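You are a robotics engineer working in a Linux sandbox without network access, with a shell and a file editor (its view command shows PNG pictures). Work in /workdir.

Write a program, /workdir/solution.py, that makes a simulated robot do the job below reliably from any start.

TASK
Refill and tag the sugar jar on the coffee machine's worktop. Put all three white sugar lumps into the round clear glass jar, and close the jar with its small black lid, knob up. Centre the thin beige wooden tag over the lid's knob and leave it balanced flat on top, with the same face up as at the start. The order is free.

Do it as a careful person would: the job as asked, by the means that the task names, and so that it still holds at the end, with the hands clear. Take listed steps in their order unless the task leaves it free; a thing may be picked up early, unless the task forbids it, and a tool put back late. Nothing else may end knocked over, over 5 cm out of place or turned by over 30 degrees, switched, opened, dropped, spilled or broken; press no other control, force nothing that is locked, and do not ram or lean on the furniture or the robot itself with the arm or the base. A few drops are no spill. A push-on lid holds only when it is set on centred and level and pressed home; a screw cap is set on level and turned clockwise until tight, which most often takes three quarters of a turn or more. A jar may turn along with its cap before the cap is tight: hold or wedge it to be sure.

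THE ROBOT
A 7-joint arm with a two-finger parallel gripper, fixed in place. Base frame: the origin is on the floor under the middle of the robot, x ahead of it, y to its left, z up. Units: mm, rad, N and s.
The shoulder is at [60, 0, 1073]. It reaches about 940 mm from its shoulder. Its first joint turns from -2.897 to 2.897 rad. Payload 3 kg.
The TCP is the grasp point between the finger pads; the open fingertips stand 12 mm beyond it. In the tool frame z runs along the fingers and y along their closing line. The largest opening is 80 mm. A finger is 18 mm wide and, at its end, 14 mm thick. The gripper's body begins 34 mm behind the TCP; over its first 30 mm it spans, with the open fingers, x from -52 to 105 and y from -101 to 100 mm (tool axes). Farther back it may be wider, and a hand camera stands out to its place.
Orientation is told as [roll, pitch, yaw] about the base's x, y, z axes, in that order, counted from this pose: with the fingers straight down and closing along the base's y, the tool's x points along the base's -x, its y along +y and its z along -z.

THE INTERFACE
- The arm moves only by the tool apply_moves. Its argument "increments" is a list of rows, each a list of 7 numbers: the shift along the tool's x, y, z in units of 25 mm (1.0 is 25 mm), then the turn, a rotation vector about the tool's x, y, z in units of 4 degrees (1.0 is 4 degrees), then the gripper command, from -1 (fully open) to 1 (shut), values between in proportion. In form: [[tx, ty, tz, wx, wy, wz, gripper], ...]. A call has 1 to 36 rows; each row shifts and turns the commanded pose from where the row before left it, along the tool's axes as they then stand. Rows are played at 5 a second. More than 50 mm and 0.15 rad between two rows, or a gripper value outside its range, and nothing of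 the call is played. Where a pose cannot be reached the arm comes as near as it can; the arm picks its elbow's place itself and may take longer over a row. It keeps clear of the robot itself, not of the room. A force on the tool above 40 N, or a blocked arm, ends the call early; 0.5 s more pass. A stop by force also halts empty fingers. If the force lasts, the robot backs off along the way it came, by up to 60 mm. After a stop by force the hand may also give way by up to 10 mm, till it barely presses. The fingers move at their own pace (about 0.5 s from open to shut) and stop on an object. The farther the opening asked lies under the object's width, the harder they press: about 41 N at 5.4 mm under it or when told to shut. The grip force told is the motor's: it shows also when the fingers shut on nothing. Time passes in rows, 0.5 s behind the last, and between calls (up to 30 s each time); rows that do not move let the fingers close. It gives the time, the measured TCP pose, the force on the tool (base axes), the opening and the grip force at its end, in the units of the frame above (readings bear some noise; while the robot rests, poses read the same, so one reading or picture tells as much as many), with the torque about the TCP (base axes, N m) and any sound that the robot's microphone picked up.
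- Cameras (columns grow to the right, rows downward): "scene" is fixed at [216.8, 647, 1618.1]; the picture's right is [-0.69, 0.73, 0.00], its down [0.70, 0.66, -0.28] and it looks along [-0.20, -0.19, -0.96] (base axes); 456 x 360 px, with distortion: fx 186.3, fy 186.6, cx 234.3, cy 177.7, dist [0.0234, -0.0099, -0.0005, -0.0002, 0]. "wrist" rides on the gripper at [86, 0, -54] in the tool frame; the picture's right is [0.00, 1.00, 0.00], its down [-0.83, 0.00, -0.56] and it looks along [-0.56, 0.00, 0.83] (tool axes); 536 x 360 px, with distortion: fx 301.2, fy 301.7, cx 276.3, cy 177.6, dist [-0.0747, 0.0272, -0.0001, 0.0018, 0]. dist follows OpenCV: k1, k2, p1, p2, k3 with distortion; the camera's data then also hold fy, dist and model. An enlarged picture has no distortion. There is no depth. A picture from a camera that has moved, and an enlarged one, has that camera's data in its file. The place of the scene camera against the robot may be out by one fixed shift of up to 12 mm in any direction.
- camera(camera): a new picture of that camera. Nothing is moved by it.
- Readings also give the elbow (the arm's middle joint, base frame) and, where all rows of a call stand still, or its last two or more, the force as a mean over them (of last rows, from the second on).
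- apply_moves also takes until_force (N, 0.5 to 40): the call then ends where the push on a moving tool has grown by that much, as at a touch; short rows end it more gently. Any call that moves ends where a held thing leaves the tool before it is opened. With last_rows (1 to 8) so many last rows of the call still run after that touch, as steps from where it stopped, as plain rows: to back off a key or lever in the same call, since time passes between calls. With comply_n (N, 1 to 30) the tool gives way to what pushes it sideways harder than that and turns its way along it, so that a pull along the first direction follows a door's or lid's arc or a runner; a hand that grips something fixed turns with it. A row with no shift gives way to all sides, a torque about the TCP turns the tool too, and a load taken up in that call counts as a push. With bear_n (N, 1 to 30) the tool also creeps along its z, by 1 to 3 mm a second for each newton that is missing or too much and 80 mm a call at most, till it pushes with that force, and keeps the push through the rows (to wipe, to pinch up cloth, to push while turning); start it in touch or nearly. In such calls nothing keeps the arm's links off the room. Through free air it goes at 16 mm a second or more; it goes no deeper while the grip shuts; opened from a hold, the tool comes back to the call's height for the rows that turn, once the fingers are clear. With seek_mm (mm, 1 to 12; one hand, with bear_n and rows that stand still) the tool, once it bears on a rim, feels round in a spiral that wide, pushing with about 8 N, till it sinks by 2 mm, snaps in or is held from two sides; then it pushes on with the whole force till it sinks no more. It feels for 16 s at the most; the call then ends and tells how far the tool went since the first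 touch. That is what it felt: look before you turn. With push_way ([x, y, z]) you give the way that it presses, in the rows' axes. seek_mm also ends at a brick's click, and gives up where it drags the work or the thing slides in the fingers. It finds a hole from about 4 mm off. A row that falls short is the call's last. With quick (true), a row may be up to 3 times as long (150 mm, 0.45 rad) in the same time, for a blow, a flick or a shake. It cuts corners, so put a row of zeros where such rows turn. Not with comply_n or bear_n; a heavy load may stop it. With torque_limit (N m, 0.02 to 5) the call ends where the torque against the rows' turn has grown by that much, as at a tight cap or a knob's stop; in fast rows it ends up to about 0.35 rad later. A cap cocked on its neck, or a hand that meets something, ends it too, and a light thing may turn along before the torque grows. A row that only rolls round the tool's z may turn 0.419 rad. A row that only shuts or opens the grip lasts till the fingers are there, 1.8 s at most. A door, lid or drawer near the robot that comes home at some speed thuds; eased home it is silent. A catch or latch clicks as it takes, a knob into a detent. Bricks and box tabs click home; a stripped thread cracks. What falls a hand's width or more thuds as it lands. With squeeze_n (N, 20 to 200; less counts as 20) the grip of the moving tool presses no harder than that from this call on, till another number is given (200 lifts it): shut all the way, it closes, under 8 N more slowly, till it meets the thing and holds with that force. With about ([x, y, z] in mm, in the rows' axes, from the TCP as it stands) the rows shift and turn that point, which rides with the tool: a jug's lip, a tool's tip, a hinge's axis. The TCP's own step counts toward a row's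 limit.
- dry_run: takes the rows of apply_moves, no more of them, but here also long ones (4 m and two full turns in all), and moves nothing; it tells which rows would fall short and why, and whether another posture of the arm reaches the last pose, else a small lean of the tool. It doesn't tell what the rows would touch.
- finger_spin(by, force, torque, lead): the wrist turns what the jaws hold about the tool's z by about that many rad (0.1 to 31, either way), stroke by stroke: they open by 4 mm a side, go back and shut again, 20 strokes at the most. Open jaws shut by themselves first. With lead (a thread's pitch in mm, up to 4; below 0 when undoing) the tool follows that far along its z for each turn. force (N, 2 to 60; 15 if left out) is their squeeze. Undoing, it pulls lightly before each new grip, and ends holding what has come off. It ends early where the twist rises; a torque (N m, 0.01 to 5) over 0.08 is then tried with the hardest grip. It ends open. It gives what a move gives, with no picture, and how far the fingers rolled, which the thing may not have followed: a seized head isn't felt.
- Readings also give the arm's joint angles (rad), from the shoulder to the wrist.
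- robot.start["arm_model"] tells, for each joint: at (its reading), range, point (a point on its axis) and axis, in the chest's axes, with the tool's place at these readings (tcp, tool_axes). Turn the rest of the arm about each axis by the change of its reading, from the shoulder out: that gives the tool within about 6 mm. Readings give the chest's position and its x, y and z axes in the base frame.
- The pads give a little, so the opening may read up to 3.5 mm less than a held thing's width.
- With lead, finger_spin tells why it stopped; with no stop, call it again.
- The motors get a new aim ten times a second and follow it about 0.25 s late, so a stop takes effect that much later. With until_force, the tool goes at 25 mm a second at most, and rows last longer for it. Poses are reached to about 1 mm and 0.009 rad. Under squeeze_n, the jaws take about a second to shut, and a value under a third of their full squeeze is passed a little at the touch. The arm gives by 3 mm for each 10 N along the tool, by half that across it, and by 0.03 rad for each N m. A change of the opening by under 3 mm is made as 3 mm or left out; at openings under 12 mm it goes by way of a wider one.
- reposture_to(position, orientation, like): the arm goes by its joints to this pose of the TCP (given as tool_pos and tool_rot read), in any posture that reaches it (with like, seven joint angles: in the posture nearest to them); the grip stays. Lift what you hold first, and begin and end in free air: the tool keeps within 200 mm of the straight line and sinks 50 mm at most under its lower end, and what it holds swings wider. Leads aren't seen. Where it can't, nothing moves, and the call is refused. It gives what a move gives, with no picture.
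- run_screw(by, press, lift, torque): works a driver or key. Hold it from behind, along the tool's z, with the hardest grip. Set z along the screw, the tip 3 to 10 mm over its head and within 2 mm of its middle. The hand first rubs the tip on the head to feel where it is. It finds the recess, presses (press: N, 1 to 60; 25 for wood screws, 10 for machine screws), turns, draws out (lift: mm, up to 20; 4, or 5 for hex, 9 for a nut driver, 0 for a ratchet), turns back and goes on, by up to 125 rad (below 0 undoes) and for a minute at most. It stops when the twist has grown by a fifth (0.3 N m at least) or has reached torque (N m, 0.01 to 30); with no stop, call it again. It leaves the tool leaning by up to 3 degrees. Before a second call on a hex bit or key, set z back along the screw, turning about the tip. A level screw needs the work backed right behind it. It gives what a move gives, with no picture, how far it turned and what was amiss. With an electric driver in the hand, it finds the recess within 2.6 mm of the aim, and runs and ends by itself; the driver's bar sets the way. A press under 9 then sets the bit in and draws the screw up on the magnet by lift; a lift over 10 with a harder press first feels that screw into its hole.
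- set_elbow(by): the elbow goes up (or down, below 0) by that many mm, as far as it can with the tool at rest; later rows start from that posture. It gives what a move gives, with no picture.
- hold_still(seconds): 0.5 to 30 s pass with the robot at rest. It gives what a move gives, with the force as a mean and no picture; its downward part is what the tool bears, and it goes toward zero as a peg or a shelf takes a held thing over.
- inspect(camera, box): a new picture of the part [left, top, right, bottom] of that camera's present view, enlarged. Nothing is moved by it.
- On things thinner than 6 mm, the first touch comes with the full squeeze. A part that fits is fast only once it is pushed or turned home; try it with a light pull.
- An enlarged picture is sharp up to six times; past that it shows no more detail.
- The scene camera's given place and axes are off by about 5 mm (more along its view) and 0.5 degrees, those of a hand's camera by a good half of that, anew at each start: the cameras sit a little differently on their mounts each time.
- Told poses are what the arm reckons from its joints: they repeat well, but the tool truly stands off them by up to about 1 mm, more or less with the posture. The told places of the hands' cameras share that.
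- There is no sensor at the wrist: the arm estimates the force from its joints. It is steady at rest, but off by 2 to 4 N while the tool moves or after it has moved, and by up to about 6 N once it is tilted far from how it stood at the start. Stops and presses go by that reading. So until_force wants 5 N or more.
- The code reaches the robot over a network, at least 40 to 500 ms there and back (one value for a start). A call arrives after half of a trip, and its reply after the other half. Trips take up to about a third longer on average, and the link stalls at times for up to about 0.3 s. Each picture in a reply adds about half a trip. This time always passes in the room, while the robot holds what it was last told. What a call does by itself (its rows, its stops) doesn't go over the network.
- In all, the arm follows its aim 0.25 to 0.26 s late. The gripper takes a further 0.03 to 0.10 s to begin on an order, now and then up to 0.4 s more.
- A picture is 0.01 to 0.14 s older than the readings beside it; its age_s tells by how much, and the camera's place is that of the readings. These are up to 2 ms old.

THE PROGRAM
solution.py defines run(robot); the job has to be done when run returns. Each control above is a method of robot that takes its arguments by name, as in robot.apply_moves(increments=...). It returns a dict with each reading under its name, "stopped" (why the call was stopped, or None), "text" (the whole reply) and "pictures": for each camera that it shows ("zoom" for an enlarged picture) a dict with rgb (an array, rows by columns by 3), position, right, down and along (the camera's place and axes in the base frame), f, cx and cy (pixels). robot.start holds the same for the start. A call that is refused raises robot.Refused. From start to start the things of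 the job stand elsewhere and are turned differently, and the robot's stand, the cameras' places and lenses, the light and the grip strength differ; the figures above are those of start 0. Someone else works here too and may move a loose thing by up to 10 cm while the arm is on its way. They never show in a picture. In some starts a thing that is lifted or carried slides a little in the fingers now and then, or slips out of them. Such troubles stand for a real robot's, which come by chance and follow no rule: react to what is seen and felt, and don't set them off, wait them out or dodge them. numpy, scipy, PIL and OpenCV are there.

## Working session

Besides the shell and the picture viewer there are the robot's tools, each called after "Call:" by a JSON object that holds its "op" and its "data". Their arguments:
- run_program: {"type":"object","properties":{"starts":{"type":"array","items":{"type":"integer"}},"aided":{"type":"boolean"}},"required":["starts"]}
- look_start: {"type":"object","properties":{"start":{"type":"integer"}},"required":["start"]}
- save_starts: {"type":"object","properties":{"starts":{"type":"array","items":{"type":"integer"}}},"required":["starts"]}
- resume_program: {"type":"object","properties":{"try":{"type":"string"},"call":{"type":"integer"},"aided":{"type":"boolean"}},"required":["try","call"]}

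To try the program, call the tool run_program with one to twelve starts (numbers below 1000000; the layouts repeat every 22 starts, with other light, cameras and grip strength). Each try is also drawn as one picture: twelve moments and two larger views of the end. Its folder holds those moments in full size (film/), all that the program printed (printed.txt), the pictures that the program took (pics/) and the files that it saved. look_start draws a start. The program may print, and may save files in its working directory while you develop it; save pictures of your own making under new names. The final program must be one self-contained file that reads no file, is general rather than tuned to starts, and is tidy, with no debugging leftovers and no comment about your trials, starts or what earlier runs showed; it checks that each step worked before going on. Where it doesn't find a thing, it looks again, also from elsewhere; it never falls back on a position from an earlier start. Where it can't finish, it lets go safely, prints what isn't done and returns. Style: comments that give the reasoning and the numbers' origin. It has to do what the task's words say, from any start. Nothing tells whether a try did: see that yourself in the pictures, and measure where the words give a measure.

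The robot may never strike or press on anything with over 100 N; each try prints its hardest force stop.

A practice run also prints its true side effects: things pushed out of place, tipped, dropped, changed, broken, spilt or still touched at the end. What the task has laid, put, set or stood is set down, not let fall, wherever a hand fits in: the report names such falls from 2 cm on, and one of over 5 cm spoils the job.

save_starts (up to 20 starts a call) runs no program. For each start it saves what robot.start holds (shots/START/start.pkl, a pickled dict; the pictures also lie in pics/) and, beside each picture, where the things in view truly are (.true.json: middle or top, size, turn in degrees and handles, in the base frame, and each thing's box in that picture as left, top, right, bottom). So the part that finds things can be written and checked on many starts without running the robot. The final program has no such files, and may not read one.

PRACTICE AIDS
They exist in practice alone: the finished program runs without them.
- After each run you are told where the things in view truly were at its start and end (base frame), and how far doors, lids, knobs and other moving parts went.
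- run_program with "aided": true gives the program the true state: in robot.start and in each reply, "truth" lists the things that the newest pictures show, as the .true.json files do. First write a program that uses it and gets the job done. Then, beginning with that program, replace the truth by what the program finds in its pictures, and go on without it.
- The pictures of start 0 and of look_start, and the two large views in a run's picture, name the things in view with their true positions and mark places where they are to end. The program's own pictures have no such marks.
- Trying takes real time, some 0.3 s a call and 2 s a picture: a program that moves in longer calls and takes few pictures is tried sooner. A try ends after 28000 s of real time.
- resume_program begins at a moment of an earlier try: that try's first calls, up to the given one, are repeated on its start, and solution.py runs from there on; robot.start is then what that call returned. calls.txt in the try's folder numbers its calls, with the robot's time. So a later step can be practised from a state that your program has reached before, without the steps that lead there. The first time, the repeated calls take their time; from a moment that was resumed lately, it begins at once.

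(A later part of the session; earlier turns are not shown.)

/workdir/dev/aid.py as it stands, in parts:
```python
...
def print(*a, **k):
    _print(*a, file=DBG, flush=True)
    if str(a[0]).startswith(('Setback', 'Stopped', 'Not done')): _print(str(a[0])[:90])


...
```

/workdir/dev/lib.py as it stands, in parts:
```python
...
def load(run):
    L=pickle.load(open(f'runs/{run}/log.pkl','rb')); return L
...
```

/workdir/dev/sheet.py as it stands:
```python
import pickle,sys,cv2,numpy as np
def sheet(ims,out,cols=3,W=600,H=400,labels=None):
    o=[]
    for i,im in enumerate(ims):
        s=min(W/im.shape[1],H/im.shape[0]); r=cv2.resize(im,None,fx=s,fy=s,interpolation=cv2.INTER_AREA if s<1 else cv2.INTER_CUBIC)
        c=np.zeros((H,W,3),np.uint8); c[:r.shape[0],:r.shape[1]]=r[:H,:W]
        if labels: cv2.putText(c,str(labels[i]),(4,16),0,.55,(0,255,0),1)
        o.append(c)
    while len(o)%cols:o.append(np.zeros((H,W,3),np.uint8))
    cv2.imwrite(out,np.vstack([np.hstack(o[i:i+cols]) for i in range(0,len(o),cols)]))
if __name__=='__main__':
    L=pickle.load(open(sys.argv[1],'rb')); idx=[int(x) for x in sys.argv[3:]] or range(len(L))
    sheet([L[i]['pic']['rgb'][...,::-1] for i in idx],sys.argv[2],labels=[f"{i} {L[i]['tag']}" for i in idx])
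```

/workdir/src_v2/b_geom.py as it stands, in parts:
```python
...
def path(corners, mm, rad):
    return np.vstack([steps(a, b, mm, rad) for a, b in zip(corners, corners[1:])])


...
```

```bash
cd /workdir && ls runs/007_start10; cat runs/007_start10/printed.txt | cut -c1-220 | tail -25; cat dev/ex4.py | head -40
```

```text
calls.txt
film
film.png
log.pkl
pics
printed.txt
solution.py
chest position: [-0.2, 0.1, 1073.0]
chest axes: [[1.0, 0.0, 0.0], [0.0, 1.0, 0.0], [0.0, 0.0, 1.0]]
stopped in row 2: the held thing left the tool; the commanded pose is now the measured one
go [ 303.5  622.3 1029.3] err [-0.9  0.3 -1.9] [0.0049 0.0021 0.0016] F [-0.5, -0.8, -0.2] q [1.674, 0.461, -0.567, 1.628, 0.272, 1.129, 0.25] []
time_s: 68.8
tool_pos: [302.7, 622.7, 1027.4]
tool_rot: [0.005, -0.002, 0.787]
ft_force: [-0.6, -0.8, -0.1]
mean force: [-0.5, -0.76, -0.17]
ft_torque: [0.15, 0.02, 0.02]
gripper_width: 0.0
gripper_force: 22.6
joint angles: [1.674, 0.461, -0.567, 1.628, 0.272, 1.129, 0.248]
elbow: [82.9, 206.1, 1324.9]
chest position: [-0.2, 0.1, 1073.0]
chest axes: [[1.0, 0.0, 0.0], [0.0, 1.0, 0.0], [0.0, 0.0, 1.0]]
heard: crash, thud
[('sugar lump', [373.0, 758.0, 921.0], 82.0, 0), ('sugar lump jar', [85309.0, -73701.0, -60045.0], -81.0, 161), ('sugar lump', [405.0, 552.0, 921.0], -29.0, 0), ('sugar lump', [-112.0, 1061.0, 6.0], -165.0, 0)]
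go [ 303.5  579.9 1029.3] err [-0.3 -0.6 -0.2] [0.0007 0.0035 0.0016] F [1.0, -1.2, -0.3] q [1.702, 0.326, -0.588, 1.806, 0.208, 1.07, 0.251] []
[('sugar lump', [373.0, 758.0, 921.0], 82.0, 0), ('sugar lump jar', [85309.0, -73701.0, -60045.0], -81.0, 161), ('sugar lump', [405.0, 552.0, 921.0], -29.0, 0)]
go [ 303.5  579.9 1009.3] err [1.  0.8 0. ] [-0.0028  0.0028  0.0016] F [1.2, -0.9, 0.0] q [1.689, 0.354, -0.574, 1.82, 0.222, 1.033, 0.243] []
grip 80 80.0 0.0 None
[('sugar lump', [373.0, 758.0, 921.0], 82.0, 0), ('sugar lump jar', [85309.0, -73701.0, -60045.0], -81.0, 161), ('sugar lump', [405.0, 552.0, 921.0], -29.0, 0)]
go [ 303.5  579.9 1077.3] err [-0.6  0.   0.4] [-0.0014  0.0014 -0.0074] F [-0.1, -0.9, -0.5] q [1.688, 0.281, -0.574, 1.733, 0.164, 1.178, 0.29] []
[('sugar lump', [373.0, 758.0, 921.0], 82.0, 0), ('sugar lump jar', [85309.0, -73701.0, -60045.0], -81.0, 161), ('sugar lump', [405.0, 552.0, 921.0], -29.0, 0)]
def run(robot):
    a=Arm(robot)
    def things(): return robot.camera(camera='scene')['truth']
    T=things()
    g=lambda n:[t for t in T if t['name']==n]
    lid=g('sugar jar lid')[0]; jar=g('sugar lump jar')[0]
    th=np.radians(lid['yaw']); U=np.array([np.cos(th),np.sin(th),0]);V=np.array([-np.sin(th),np.cos(th),0]);O=np.array(lid['centre'][:2]+[0.])
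    P=lambda u,v,z:O+(u-260)*U+v*V+[0,0,z]
    Y=th+np.pi/2
    at=lambda t,z:np.array(t['centre'][:2]+[z])
    def show(): print([(t['name'],t['centre'],t['yaw'],t['tilt']) for t in things() if 'size' in t and 'sugar' in t['name']])
    def settle(tag):
        for k in range(2):
            p0,R0_=pose(a.last); pic=a.shot(tag); a.last=robot.hold_still(seconds=.5); p,R=pose(a.last)
            print('settle',tag,np.round(p-p0,2),np.round(Rot.from_matrix(R@R0_.T).as_rotvec(),4),'cam',np.round(R.T@(pic['position']-p),2),np.round(R.T@pic['along'],4),np.round(R.T@pic['right'],4))
    a.go(P(0,-230,1280),down(Y)); settle('v1')
    a.go(P(170,-170,1215),down(Y+.7)); settle('v2')
    a.go(P(-170,-190,1215),down(Y-.7)); settle('v3')
    a.go(P(-100,-220,1300),down(Y,-1.2)); settle('c1')
    a.go(P(200,-220,1300),down(Y+.3,-1.2)); settle('c2')
    a.go(P(0,-220,1150),down(Y))
    lump=min(g('sugar lump'),key=lambda t:t['centre'][1])
    near=lambda y,per:Y+(y-Y+per/2)%per-per/2
    R=down(near(np.radians(lump['yaw']),np.pi/2))
    a.grip(30); a.go(at(lump,1000),R); a.go(at(lump,931),R,step=15); a.grip(0,6,squeeze_n=20); a.go(at(lump,1050),R); R=down(Y)
    a.go(at(jar,1050),R); a.go(at(jar,1001),R,step=15); a.grip(21); a.go(at(jar,1050),R)
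    a.go(at(jar,1050)+86*V,R); a.shot('in1')
    a.go(at(jar,1050)+60*V,down(Y,.4)); a.shot('in2');
    a.go(at(jar,1060),R); a.grip(80); a.go(at(jar,1030),R); a.shot('j0')
    r=a.go(at(jar,1005),R,step=2,until_force=5); p,_=pose(r); a.go(p+[0,0,3],R); a.grip(0,8,squeeze_n=200); a.shot('j1'); show()
    p,_=pose(a.last); a.go(p+[0,0,12],R,step=6); print(robot.hold_still(seconds=1)['text']); show()
    a.go(p+[0,0,12]+30*U-30*V,R,step=15); a.shot('j2'); show()
    r=a.go(p+[0,0,-8]+30*U-30*V,R,step=2,until_force=6); a.grip(80); show(); a.go(p+[0,0,60]+30*U-30*V,R); a.shot('j3'); show()
    a.save()
```

View /workdir/runs/007_start10/film.png

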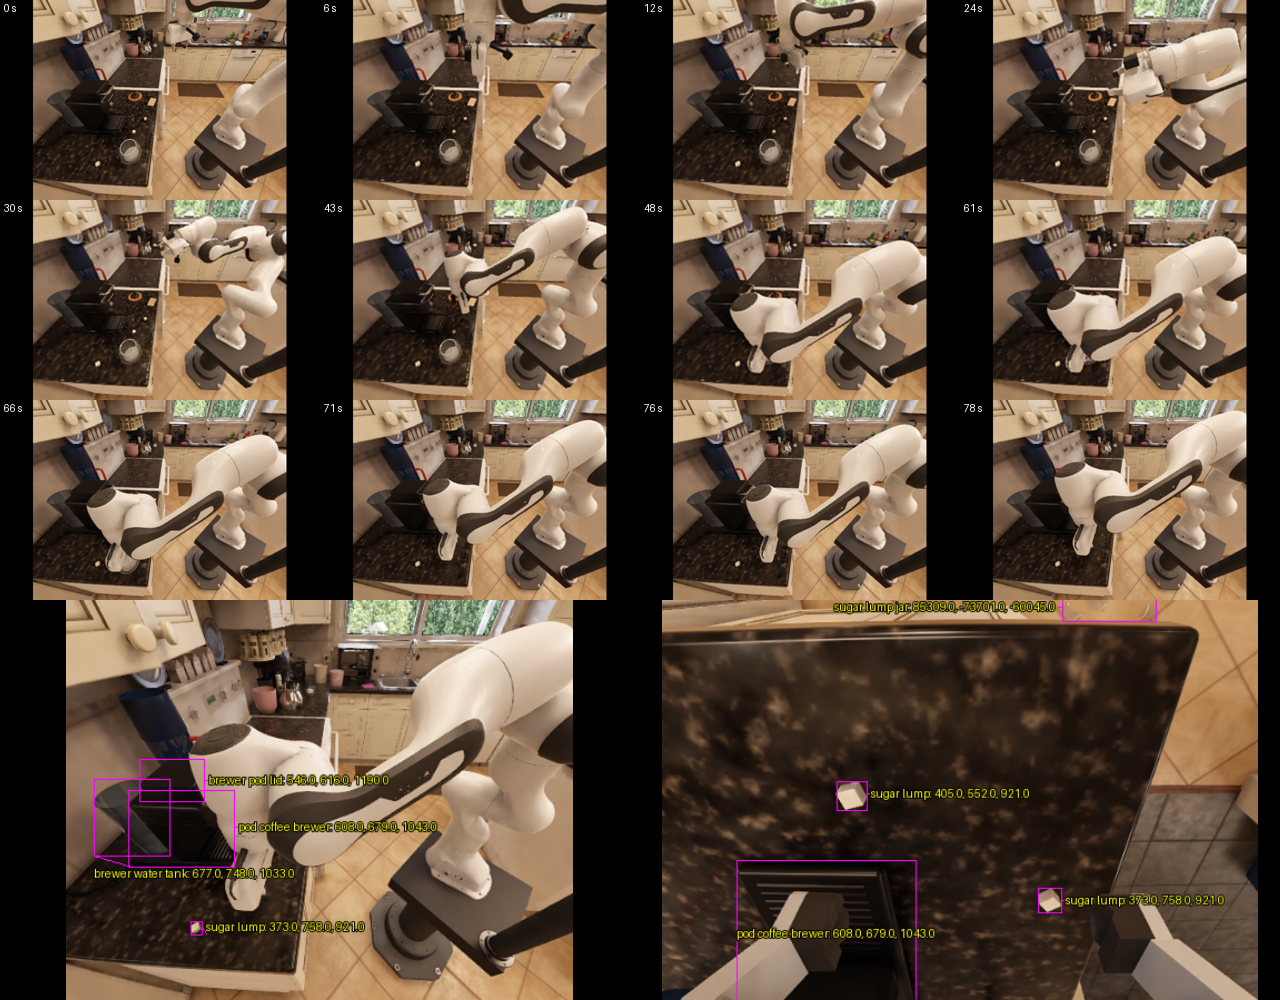

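```bash
cd /workdir && cat runs/007_start10/printed.txt | cut -c1-200 | grep -vE "^(chest|elbow|joint|ft_|tool_rot|time_s|mean)" | tail -26 | head -16; python3 - <<'E'
import pickle,sys,cv2; sys.path.insert(0,'dev')
from sheet import sheet
L=pickle.load(open('runs/007_start10/log.pkl','rb'))
print([l['tag'] for l in L])
P={l['tag']:l['pic']['rgb'][...,::-1] for l in L}
sheet([P[k] for k in ('c1','j0','j1')],'/tmp/a.png',cols=3,labels=['c1','j0','j1'])
E
```

```text
tool_pos: [302.9, 622.3, 1011.8]
gripper_width: 80.0
gripper_force: 0.0
stopped in row 11: the force on the tool changed by as much as was asked; the commanded pose now lies on the row's line, as far along as the tool got
go [ 303.  622. 1005.] err [-0.1  0.3  6.8] [-0.0071 -0.0028 -0.0054] F [2.0, -1.3, 1.0] q [1.677, 0.482, -0.572, 1.637, 0.278, 1.11, 0.251] []
go [ 302.9  622.3 1014.8] err [-0.1  0.2  0.6] [-0.0007  0.0049  0.0036] F [1.2, -0.6, 0.5] q [1.674, 0.476, -0.567, 1.637, 0.283, 1.114, 0.239] []
grip 0 5.4 42.1 None
[('sugar lump', [373.0, 758.0, 921.0], 82.0, 0), ('sugar lump jar', [280.0, 647.0, 963.0], -176.0, 1), ('sugar lump', [405.0, 552.0, 921.0], -29.0, 0), ('sugar lump', [265.0, 659.0, 928.0], 36.0, 1), 
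STOP time_s: 67.1
tool_pos: [302.6, 622.6, 1027.4]
gripper_width: 0.0
gripper_force: 22.5
stopped in row 2: the held thing left the tool; the commanded pose is now the measured one
go [ 303.5  622.3 1029.3] err [-0.9  0.3 -1.9] [0.0049 0.0021 0.0016] F [-0.5, -0.8, -0.2] q [1.674, 0.461, -0.567, 1.628, 0.272, 1.129, 0.25] []
tool_pos: [302.7, 622.7, 1027.4]
gripper_width: 0.0
['v1', 'v1', 'v2', 'v2', 'v3', 'v3', 'c1', 'c1', 'c2', 'c2', 'in1', 'in2', 'j0', 'j1', 'j2', 'j3']
```

View /tmp/a.png

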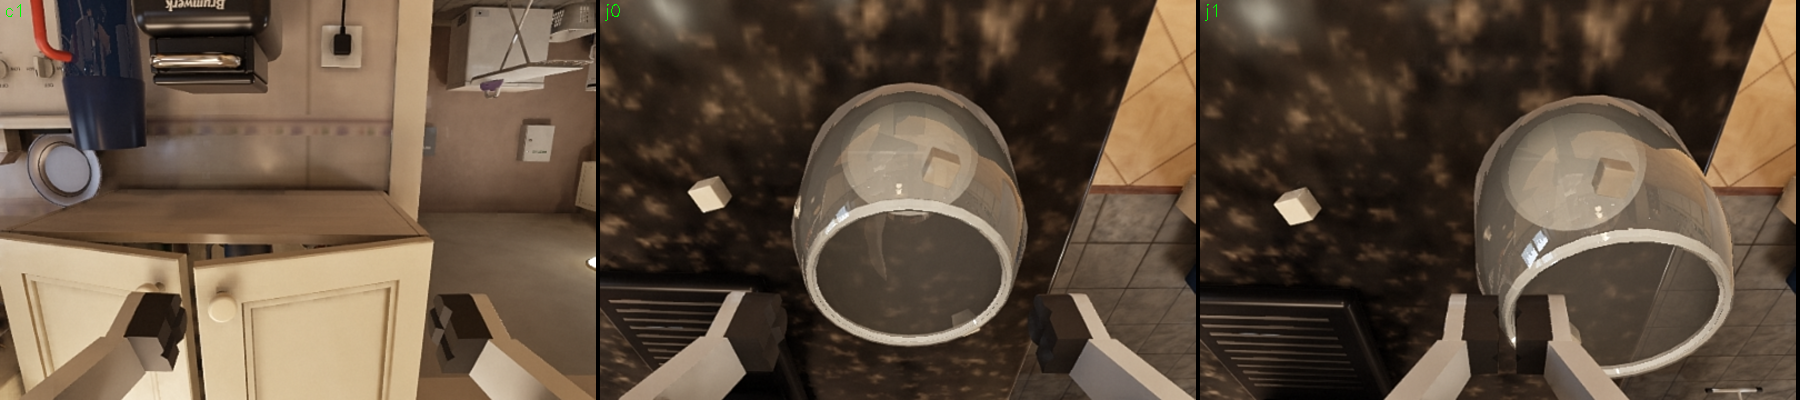

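```bash
cd /workdir && wc -l src/*.py && cat src/a_head.py src/b_geom.py
```

```text
   47 src/a_head.py
  195 src/b_geom.py
  177 src/c_plan.py
   84 src/d_arm.py
  472 src/e_see.py
  663 src/f_job.py
 1638 total
"""Put three sugar lumps into the glass jar, close it, and balance the wooden tag on the knob.

Everything is found with the hand camera. The brewer's drip grille tells where the brewer and the
furniture round it stand; the worktop's speckle calibrates the camera's mount and gives the
worktop's height. Every move is played through on a model of the whole arm before it is made, and
every thing is measured again just before it is taken or put down, since it may have been moved or
may have slid in the fingers.

Units are mm, rad and N. A pose is [x, y, z, yaw, pitch, roll] in the base frame: yaw turns the
downward tool about the vertical, then pitch and roll lean it about its own y and x.
"""
import collections
import copy
import heapq
import itertools

import cv2
import numpy as np

# The things' measured sizes.
LUMP = np.array([16.0, 16.0, 12.0])
TAG = np.array([85.0, 48.0, 4.0])
JAR_H = 95.0
JAR_R = 50.0
RIM_R = 33.5            # middle of the bright rim bead ...
RIM_H = 93.2            # ... and its height
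LID_R = 36.4
LID_H = 36.0            # from the plug's underside to the knob's top
PLUG_H = 6.0            # the plug sinks into the jar's mouth by its whole height
DISC_H = (5.8, 9.6)     # the lower and upper edge of the lid's disc
KNOB_R = 9.0
COASTER_R = 55.0
COASTER_H = 8.0

SEAT_H = JAR_H - PLUG_H     # where the lid stands on the jar ...
KNOB_H = SEAT_H + LID_H     # ... and the tag on the lid

TIP = 12.0              # the fingertips stand this far beyond the TCP
HOVER = 148.0           # with the TCP this high, the fingertips are above even the closed jar
USUAL_TOP = 915.0       # standard kitchen height: only the first guess for the measurement
UP = np.array([0.0, 0.0, 1.0])


class Trouble(Exception):
    """A step can't be done."""


# ---------------------------------------------------------------------------------- geometry

def turn(vector):
    return cv2.Rodrigues(np.asarray(vector, float))[0]


def turn_vector(matrix):
    skew = np.array([matrix[2, 1] - matrix[1, 2], matrix[0, 2] - matrix[2, 0],
                     matrix[1, 0] - matrix[0, 1]]) / 2
    sine = np.linalg.norm(skew)
    return skew if sine < 1e-9 else skew / sine * np.arctan2(sine, (np.trace(matrix) - 1) / 2)


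FINGERS_DOWN = np.diag([-1.0, 1.0, -1.0])


def axes_of(pose):
    """The tool's axes, as columns."""
    return turn(UP * pose[3]) @ FINGERS_DOWN @ turn([0, pose[4], 0]) @ turn([pose[5], 0, 0])


def pose_of(reading):
    roll, pitch, yaw = reading["tool_rot"]
    # FINGERS_DOWN flips x, so the roll changes its sign on the way into the tool's axes.
    return np.array([*reading["tool_pos"], yaw, pitch, -roll])


def wrap(angle, period=2 * np.pi):
    return (angle + period / 2) % period - period / 2


def shifted(pose, shift):
    return pose + np.r_[shift, 0, 0, 0]


def backed(pose, mm):
    """The pose drawn back along the fingers."""
    return shifted(pose, -axes_of(pose)[:, 2] * mm)


def steps(start, end, mm, rad):
    """Poses from start (left out) to end, at most mm and rad apart."""
    change = end - start
    count = max(np.linalg.norm(change[:3]) / mm, np.abs(change[3:]).sum() / rad, 1)
    return np.linspace(start, end, int(np.ceil(count)) + 1)[1:]


def path(corners, mm, rad):
    return np.vstack([steps(a, b, mm, rad) for a, b in zip(corners, corners[1:])])


def circle(radius, height, count=48):
    angle = np.arange(count) * 2 * np.pi / count
    return np.column_stack([radius * np.cos(angle), radius * np.sin(angle), np.full(count, height)])


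def box_distance(points, box):
    """Signed distance to the box with these ranges along the axes."""
    x, y, z = (np.abs(points[..., i] - (low + high) / 2) - (high - low) / 2
               for i, (low, high) in enumerate(box))
    return (np.sqrt(np.maximum(x, 0) ** 2 + np.maximum(y, 0) ** 2 + np.maximum(z, 0) ** 2)
            + np.minimum(np.maximum(np.maximum(x, y), z), 0))


def box_skin(x, y, z, spacing):
    """Points on the surface of the box with these ranges."""
    lines = [np.linspace(a, b, int(np.ceil(abs(b - a) / spacing)) + 1) for a, b in (x, y, z)]
    grid = np.stack(np.meshgrid(*lines, indexing="ij"), -1)
    skin = np.ones(grid.shape[:3], bool)
    skin[1:-1, 1:-1, 1:-1] = False
    return grid[skin]


class Thing:
    """A loose thing: the middle of its underside, and its axes."""

    def __init__(self, kind, foot, axes=np.eye(3), size=None):
        self.kind = kind
        self.foot = np.array(foot, float)
        self.axes = axes
        self.size = {"lump": LUMP, "tag": TAG}.get(kind) if size is None else size
        self.score = 0.0    # the share of its outline that the pictures confirm

    @property
    def yaw(self):
        return np.arctan2(self.axes[1, 0], self.axes[0, 0])

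    @property
    def tilt(self):
        return np.arccos(min(self.axes[2, 2], 1))

    def placed(self, points):
        return points @ self.axes.T + self.foot

    def changed(self, shift, rotation=(0, 0, 0)):
        return Thing(self.kind, self.foot + shift, turn(rotation) @ self.axes, self.size)

    def carried(self, old, new):
        """The thing after the hand that holds it has gone from one pose to another."""
        rotation = axes_of(new) @ axes_of(old).T
        return Thing(self.kind, new[:3] + rotation @ (self.foot - old[:3]), rotation @ self.axes,
                     self.size)

    def apart(self, other):
        return np.linalg.norm((self.foot - other.foot)[:2])

    def corners(self):
        """The corners of its convex outline in its own axes; of the lid, those of the disc."""
        if self.kind == "lid":
            return np.vstack([circle(LID_R, h, 36) for h in DISC_H])
        if self.kind == "coaster":
            return np.vstack([circle(COASTER_R, h, 36) for h in (0, COASTER_H)])
        if self.kind == "jar":
            return np.vstack([circle(JAR_R - 8, 0), circle(JAR_R, 25), circle(JAR_R, 70),
                              circle(LID_R, JAR_H)])
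        return np.array(list(itertools.product((-0.5, 0.5), (-0.5, 0.5), (0, 1)))) * self.size

    def distance(self, points):
        """Signed distance of the points from the thing."""
        local = (points - self.foot) @ self.axes
        if self.size is not None:
            return box_distance(local, self.size[:, None] * [(-0.5, 0.5), (-0.5, 0.5), (0, 1)])
        radius, height = np.hypot(local[..., 0], local[..., 1]), local[..., 2]

        def drum(r, top):
            side, end = radius - r, np.abs(height - top / 2) - top / 2
            return (np.hypot(np.maximum(side, 0), np.maximum(end, 0))
                    + np.minimum(np.maximum(side, end), 0))

        if self.kind == "coaster":
            return drum(COASTER_R, COASTER_H)
        if self.kind == "lid":
            return np.minimum(drum(LID_R, 15), drum(KNOB_R, LID_H))
        # The jar's shoulder slopes in by 30 degrees from 70 mm up.
        return np.maximum(drum(JAR_R, JAR_H), 0.866 * (radius - JAR_R) + 0.5 * (height - 72))


class Room:
    """The fixed furniture, as measured from the middle of the drip tray's front edge:
    u runs to the right, v toward the wall and h up from the worktop."""

    WORKTOP = ((-290, 345), (-190, 430))
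    TRAY = ((-68, 68), (-2, 320), (0, 23))
    BREWER = [((-62, 62), (138, 320), (0, 257)),        # column and tank
              ((-67, 67), (6, 250), (175, 257)),        # head, with the brew button
              ((-14, 14), (38, 78), (150, 175)),        # spout
              ((66, 88), (84, 116), (188, 220)),        # cup size dial
              ((-50, 50), (-10, 150), (257, 292))]      # pod lid and its handle
    AROUND = [((-290, 360), (100, 430), (468, 1400)),   # wall cupboard
              ((-180, 240), (74, 100), (468, 1400)),    # its doors, which stand ajar
              ((-80, 140), (48, 74), (468, 1400)),
              ((-28, 102), (4, 48), (498, 542)),        # their knobs
              ((195, 325), (235, 365), (0, 372)),       # water pitcher
              ((275, 320), (180, 240), (55, 245)),      # its handle
              ((345, 1100), (-270, 430), (-915, 14)),   # range
              ((345, 1100), (-80, 430), (640, 1400)),   # its hood
              ((-420, 1100), (400, 600), (-915, 1400))]  # wall and door frame
    ALL = [TRAY] + BREWER + AROUND

    def __init__(self, origin, yaw):
        self.origin = np.array(origin, float)
        self.yaw = yaw
        self.axes = turn(UP * yaw)

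    @property
    def top(self):
        return self.origin[2]

    @property
    def facing(self):
        """The tool's yaw at which the hand camera looks toward the wall."""
        return self.yaw + np.pi / 2

    def at(self, u, v, h):
        return self.origin + self.axes @ [u, v, h]

    def local(self, points):
        return (points - self.origin) @ self.axes

    def inset(self, points):
        """How far inside the worktop's edges the points lie."""
        local = self.local(points)
        (left, right), (front, back) = self.WORKTOP
        u, v = local[..., 0], local[..., 1]
        return np.minimum(np.minimum(u - left, right - u), np.minimum(v - front, back - v))

    def distance(self, points, boxes=ALL, within=np.inf):
        """How far the points are from the nearest of the boxes, up to the given distance."""
        local = self.local(points)
        flat, boxes = local.reshape(-1, 3), np.array(boxes, float)
        near = ((boxes[..., 0] < flat.max(0) + within) & (boxes[..., 1] > flat.min(0) - within))
        gaps = [box_distance(local, box) for box in boxes[near.all(1)]]
        return np.min(gaps + [np.full(local.shape[:-1], within)], axis=0)
```

```bash
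cd /workdir && cat src/c_plan.py src/d_arm.py
```

```text
# ---------------------------------------------------------------------------- the arm's model

# The hand's outline in the tool frame, measured in pictures of it.
HAND = np.vstack([
    box_skin((-21, 21), (-101, 100), (-34, -56), 14),       # body, thinner toward the fingers
    box_skin((-28, 28), (-101, 100), (-70, -112), 22),
    box_skin((-52, -30), (-16, 16), (-43, -82), 14),        # block on the side
    box_skin((72, 106), (-15, 15), (-46, -84), 19),         # camera ...
    np.linspace([35, 0, -96], [70, 0, -78], 3),             # ... and its stalk
    box_skin((-37, 37), (-91, -45), (-116, -156), 25),      # guiding grip on the wrist
    box_skin((-6, 6), (50, 106), (-90, -131), 28)])         # cable
# One finger, with y counted from its pad: 15 mm thick at the pad, 26 mm from 23 mm farther back.
FINGER = np.vstack([box_skin((-9, 9), (0, 15), (TIP, -6), 6),
                    box_skin((-10, 10), (14, 21), (-14, -15), 7),
                    box_skin((-10, 10), (14, 26), (-23, -34), 12)])


def fingers(opening):
    one = FINGER + [0, opening / 2, 0]
    return np.vstack([one, one * [1, -1, 1]])


class Chain:
    """The arm's joints. The arm follows a line with the least joint motion, and so does this."""

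    def __init__(self, start):
        model, chest = start["arm_model"], np.array(start["chest position"])
        self.home = np.array(model["at"])
        self.limits = np.array(model["range"])
        self.points = np.array(model["point"]) + chest
        self.lines = np.array(model["axis"])
        self.tcp = np.array(model["tcp"]) + chest
        self.tool_axes = np.array(model["tool_axes"]).T

    def frames(self, joints):
        """The TCP, the tool's axes, and each joint's place and axis."""
        rotation, shift, points, lines = np.eye(3), np.zeros(3), [], []
        for point, line, angle in zip(self.points, self.lines, joints - self.home):
            points.append(rotation @ point + shift)
            lines.append(rotation @ line)
            step = turn(lines[-1] * angle)
            rotation, shift = step @ rotation, step @ (shift - points[-1]) + points[-1]
        return (rotation @ self.tcp + shift, rotation @ self.tool_axes,
                np.array(points), np.array(lines))

    def spare(self, joints):
        """The least angle left to a limit. Under 0.5 rad the elbow is all but stretched."""
        return min(*(joints - self.limits[:, 0]), *(self.limits[:, 1] - joints), joints[3] - 0.5)

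    def follow(self, joints, poses):
        """The joint angles at each pose in turn, or None if they come within 0.1 rad of a limit."""
        track, least = [], min(self.spare(joints) - 0.01, 0.1)
        for pose in poses:
            axes = axes_of(pose)
            for _ in range(6):
                tcp, now, points, lines = self.frames(joints)
                miss = np.r_[(pose[:3] - tcp) / 1000, turn_vector(axes @ now.T)]
                if np.linalg.norm(miss) < 0.002:
                    break
                slope = np.vstack([np.cross(lines, tcp - points).T / 1000, lines.T])
                joints = joints + slope.T @ np.linalg.solve(slope @ slope.T + 1e-4 * np.eye(6), miss)
            else:
                return None
            if self.spare(joints) < least:
                return None
            track.append(joints)
        return track

    def balls(self, joints, pose):
        """Spheres that cover wrist and forearm (fitted to pictures): middles and radii."""
        tcp, axes, points, lines = self.frames(joints)
        wrist, forearm, across, back = points[5], lines[4], lines[5], -axes[:, 2]
        balls = [(tcp + back * d, 47) for d in (150, 178, 207, 245)]
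        balls += [((tcp + back * 207 + wrist) / 2, 52), (points[3], 80)]
        balls += [(wrist - forearm * d + across * s, r) for d, s, r in (
            (0, -12, 54), (0, 35, 54), (0, 80, 57), (60, 85, 48), (120, 75, 45), (170, 40, 56),
            (220, 0, 64), (280, 0, 64))]
        return (np.array([b for b, _ in balls]) + pose[:3] - tcp, np.array([r for _, r in balls]))


class Planner:
    """Plays moves through on the model and tells how near they come to anything."""

    TIGHT = 6.0     # the least gap at a grasp: the error of the room's place and of the model
    ROOMY = 20.0    # kept free on the way, where start and goal allow it

    def __init__(self, chain, room, things, opening, load=None):
        self.chain, self.room, self.things = chain, room, things
        self.fingers = fingers(opening)
        self.outline = np.vstack([HAND, self.fingers] + ([] if load is None else [load]))

    def hand_gap(self, pose):
        points = self.outline @ axes_of(pose).T + pose[:3]
        gaps = self.room.distance(points, within=30.0)
        # The camera measures close by where the fingers go and where loose things stand,
        # so 4 mm less will do for those.
        gaps[len(HAND):] += 4
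        for thing in self.things:
            if thing.distance(points.mean(0)) < 200:
                gaps = np.minimum(gaps, thing.distance(points) + 4)
        return min(gaps.min(), points[:len(HAND), 2].min() - self.room.top)

    def arm_gap(self, joints, pose):
        middles, radii = self.chain.balls(joints, pose)
        gaps = [self.room.distance(middles, within=110.0), middles[:, 2] - self.room.top]
        gaps += [thing.distance(middles) for thing in self.things]
        # The links' places are known less well than the hand's.
        return (np.min(gaps, axis=0) - radii).min() - 2

    def clear(self, joints, poses, wanted=TIGHT):
        """The last joint angles, if the arm follows the poses with the wanted gaps; else None."""
        wanted = np.broadcast_to(wanted, len(poses))
        if any(self.hand_gap(p) < w for p, w in zip(poses[::-1], wanted[::-1])):
            return None
        track = self.chain.follow(joints, poses)
        if track is None or any(self.arm_gap(q, p) < w for q, p, w in zip(track, poses, wanted)):
            return None
        return track[-1]

    def arrivals(self, joints, start, goal):
        """The goal, with its yaw counted on from the start's each way that the wrist can turn,
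        and about the joint angles with which the arm would get there."""
        # The last joint takes up the change of yaw, less the arm's swing about the shoulder.
        x0, y0, _ = start[:3] - self.chain.points[0]
        x1, y1, _ = goal[:3] - self.chain.points[0]
        swing = wrap(np.arctan2(y1, x1) - np.arctan2(y0, x0))
        low, high = self.chain.limits[6]
        short = wrap(goal[3] - start[3])
        for spin in (short, short - np.copysign(2 * np.pi, short)):
            if low - 0.5 < joints[6] + swing - spin < high + 0.5:
                end = np.r_[goal[:3], start[3] + spin, goal[4:]]
                via = np.r_[self.room.at(0, -180, 200), start[3] + spin / 2, 0, 0]
                track = (self.chain.follow(joints, steps(start, end, 60, 0.4))
                         or self.chain.follow(joints, path([start, via, end], 60, 0.4)))
                if track:
                    yield end, track[-1]

    def ways_out(self, pose):
        """Ways from the pose: back along the fingers, then upright to the air before the brewer."""
        ways = [[]]
        height = self.room.local(pose[:3])[2]
        for rise in {max(h - height, 0) for h in (150, 200)}:
            lifted = [backed(pose, rise / -axes_of(pose)[2, 2])] if rise > 0 else []
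            ways += [lifted] if lifted else []
            last = ([pose] + lifted)[-1]
            u, v, h = self.room.local(last[:3])
            ways += [lifted + [np.r_[self.room.at(u, front, h), pose[3], 0, 0]]
                     for front in (-70, -130, -180) if v > front + 10]
        return ways

    def route(self, joints, start, goal):
        """The shortest clear route, as (corners, joint angles at the goal), or None."""
        gap_start = min(self.hand_gap(start), self.arm_gap(joints, start))
        for end, arrival in self.arrivals(joints, start, goal):
            gap_end = min(self.hand_gap(end), self.arm_gap(arrival, end))
            if gap_end < self.TIGHT - 2:
                continue
            routes = [np.array([start, *out, *back[::-1], end])
                      for out in self.ways_out(start) for back in self.ways_out(end)]
            routes.sort(key=lambda r: (np.linalg.norm(np.diff(r[:, :3], axis=0), axis=1) + 40).sum())
            for corners in routes:
                poses = path(corners, 20, 0.15)
                gone, left = poses[:, :3] - start[:3], poses[:, :3] - end[:3]
                # Away from either end the fingertips stay above the jar, wherever it may be now.
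                lowest = np.minimum(start[2] + np.hypot(gone[:, 0], gone[:, 1]) * 0.9,
                                    end[2] + np.hypot(left[:, 0], left[:, 1]) * 0.9)
                if (poses[:, 2] + 3 < lowest.clip(max=self.room.top + HOVER)).any():
                    continue
                # Near either end the gap need only grow from what it is there.
                wanted = np.minimum(gap_start - 2 + np.linalg.norm(gone, axis=1) / 15,
                                    gap_end - 2 + np.linalg.norm(left, axis=1) / 15)
                last = self.clear(joints, poses, wanted.clip(max=self.ROOMY))
                if last is not None:
                    return corners[1:], last
        return None


# ------------------------------------------------------------------------------ moving the arm

class Arm:
    """The robot's controls, in terms of poses and openings."""

    def __init__(self, robot):
        self.robot = robot
        self.reading = robot.start
        self.asked = self.opening

    @property
    def pose(self):
        return pose_of(self.reading)

    @property
    def joints(self):
        return np.array(self.reading["joint angles"])

    @property
    def opening(self):
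        return self.reading["gripper_width"]

    def play(self, poses, **limits):
        """One row for each pose. Returns whether a force ended the move."""
        rows = []
        for old, new in zip([self.pose, *poses], poses):
            axes = axes_of(old)
            rows.append(np.r_[(new - old)[:3] @ axes / 25,
                              np.degrees(turn_vector(axes.T @ axes_of(new))) / 4,
                              np.clip(1 - self.asked / 40, -1, 1)].tolist())
        for first in range(0, len(rows), 36):
            self.reading = self.robot.apply_moves(increments=rows[first:first + 36], **limits)
            stopped = self.reading["stopped"]
            if stopped and "as much as was asked" in stopped:
                return True
            if stopped:
                raise Trouble(f"the arm {stopped}")
        return False

    def near(self, pose):
        """The pose with its yaw counted the short way from the present one."""
        yaw = self.pose[3]
        return np.r_[pose[:3], yaw + wrap(pose[3] - yaw), pose[4:]]

    def sweep(self, corners, mm=30):
        """Through free air. The arm lags by over a row, so it waits two rows at each corner."""
        poses = []
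        for old, new in zip([self.pose, *corners], corners):
            poses += [*steps(old, new, mm, 0.11), new, new]
        self.play(poses)
        if np.linalg.norm((self.pose - corners[-1])[:3]) > 12:
            raise Trouble("the arm fell short of its goal")

    def go(self, pose):
        """A careful straight move that ends at rest, within a fraction of a millimetre."""
        for _ in range(2):
            if self.feel(pose, 12, 5):
                raise Trouble("the hand met something on its way")
            self.rest()
            miss = np.abs(self.near(pose) - self.pose)
            if miss[:3].max() < 0.4 and miss[3:].max() < 0.004:
                break

    def feel(self, pose, force=7, mm=3):
        """A slow straight move that ends at a touch. The force reading is up to 4 N off."""
        return self.play(list(steps(self.pose, self.near(pose), mm, 0.02)), until_force=force)

    def grip(self, opening, **limits):
        self.asked = opening
        self.play([self.pose] * (7 if opening == 0 else 4), **limits)

    def reposture(self, like):
        """The same pose, with the joints as near as can be to these angles."""
        try:
            self.reading = self.robot.reposture_to(
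                position=self.reading["tool_pos"], orientation=self.reading["tool_rot"],
                like=[float(angle) for angle in like])
        except self.robot.Refused:
            print("The arm keeps its posture.")

    def rest(self):
        self.reading = self.robot.hold_still(seconds=0.5)
```

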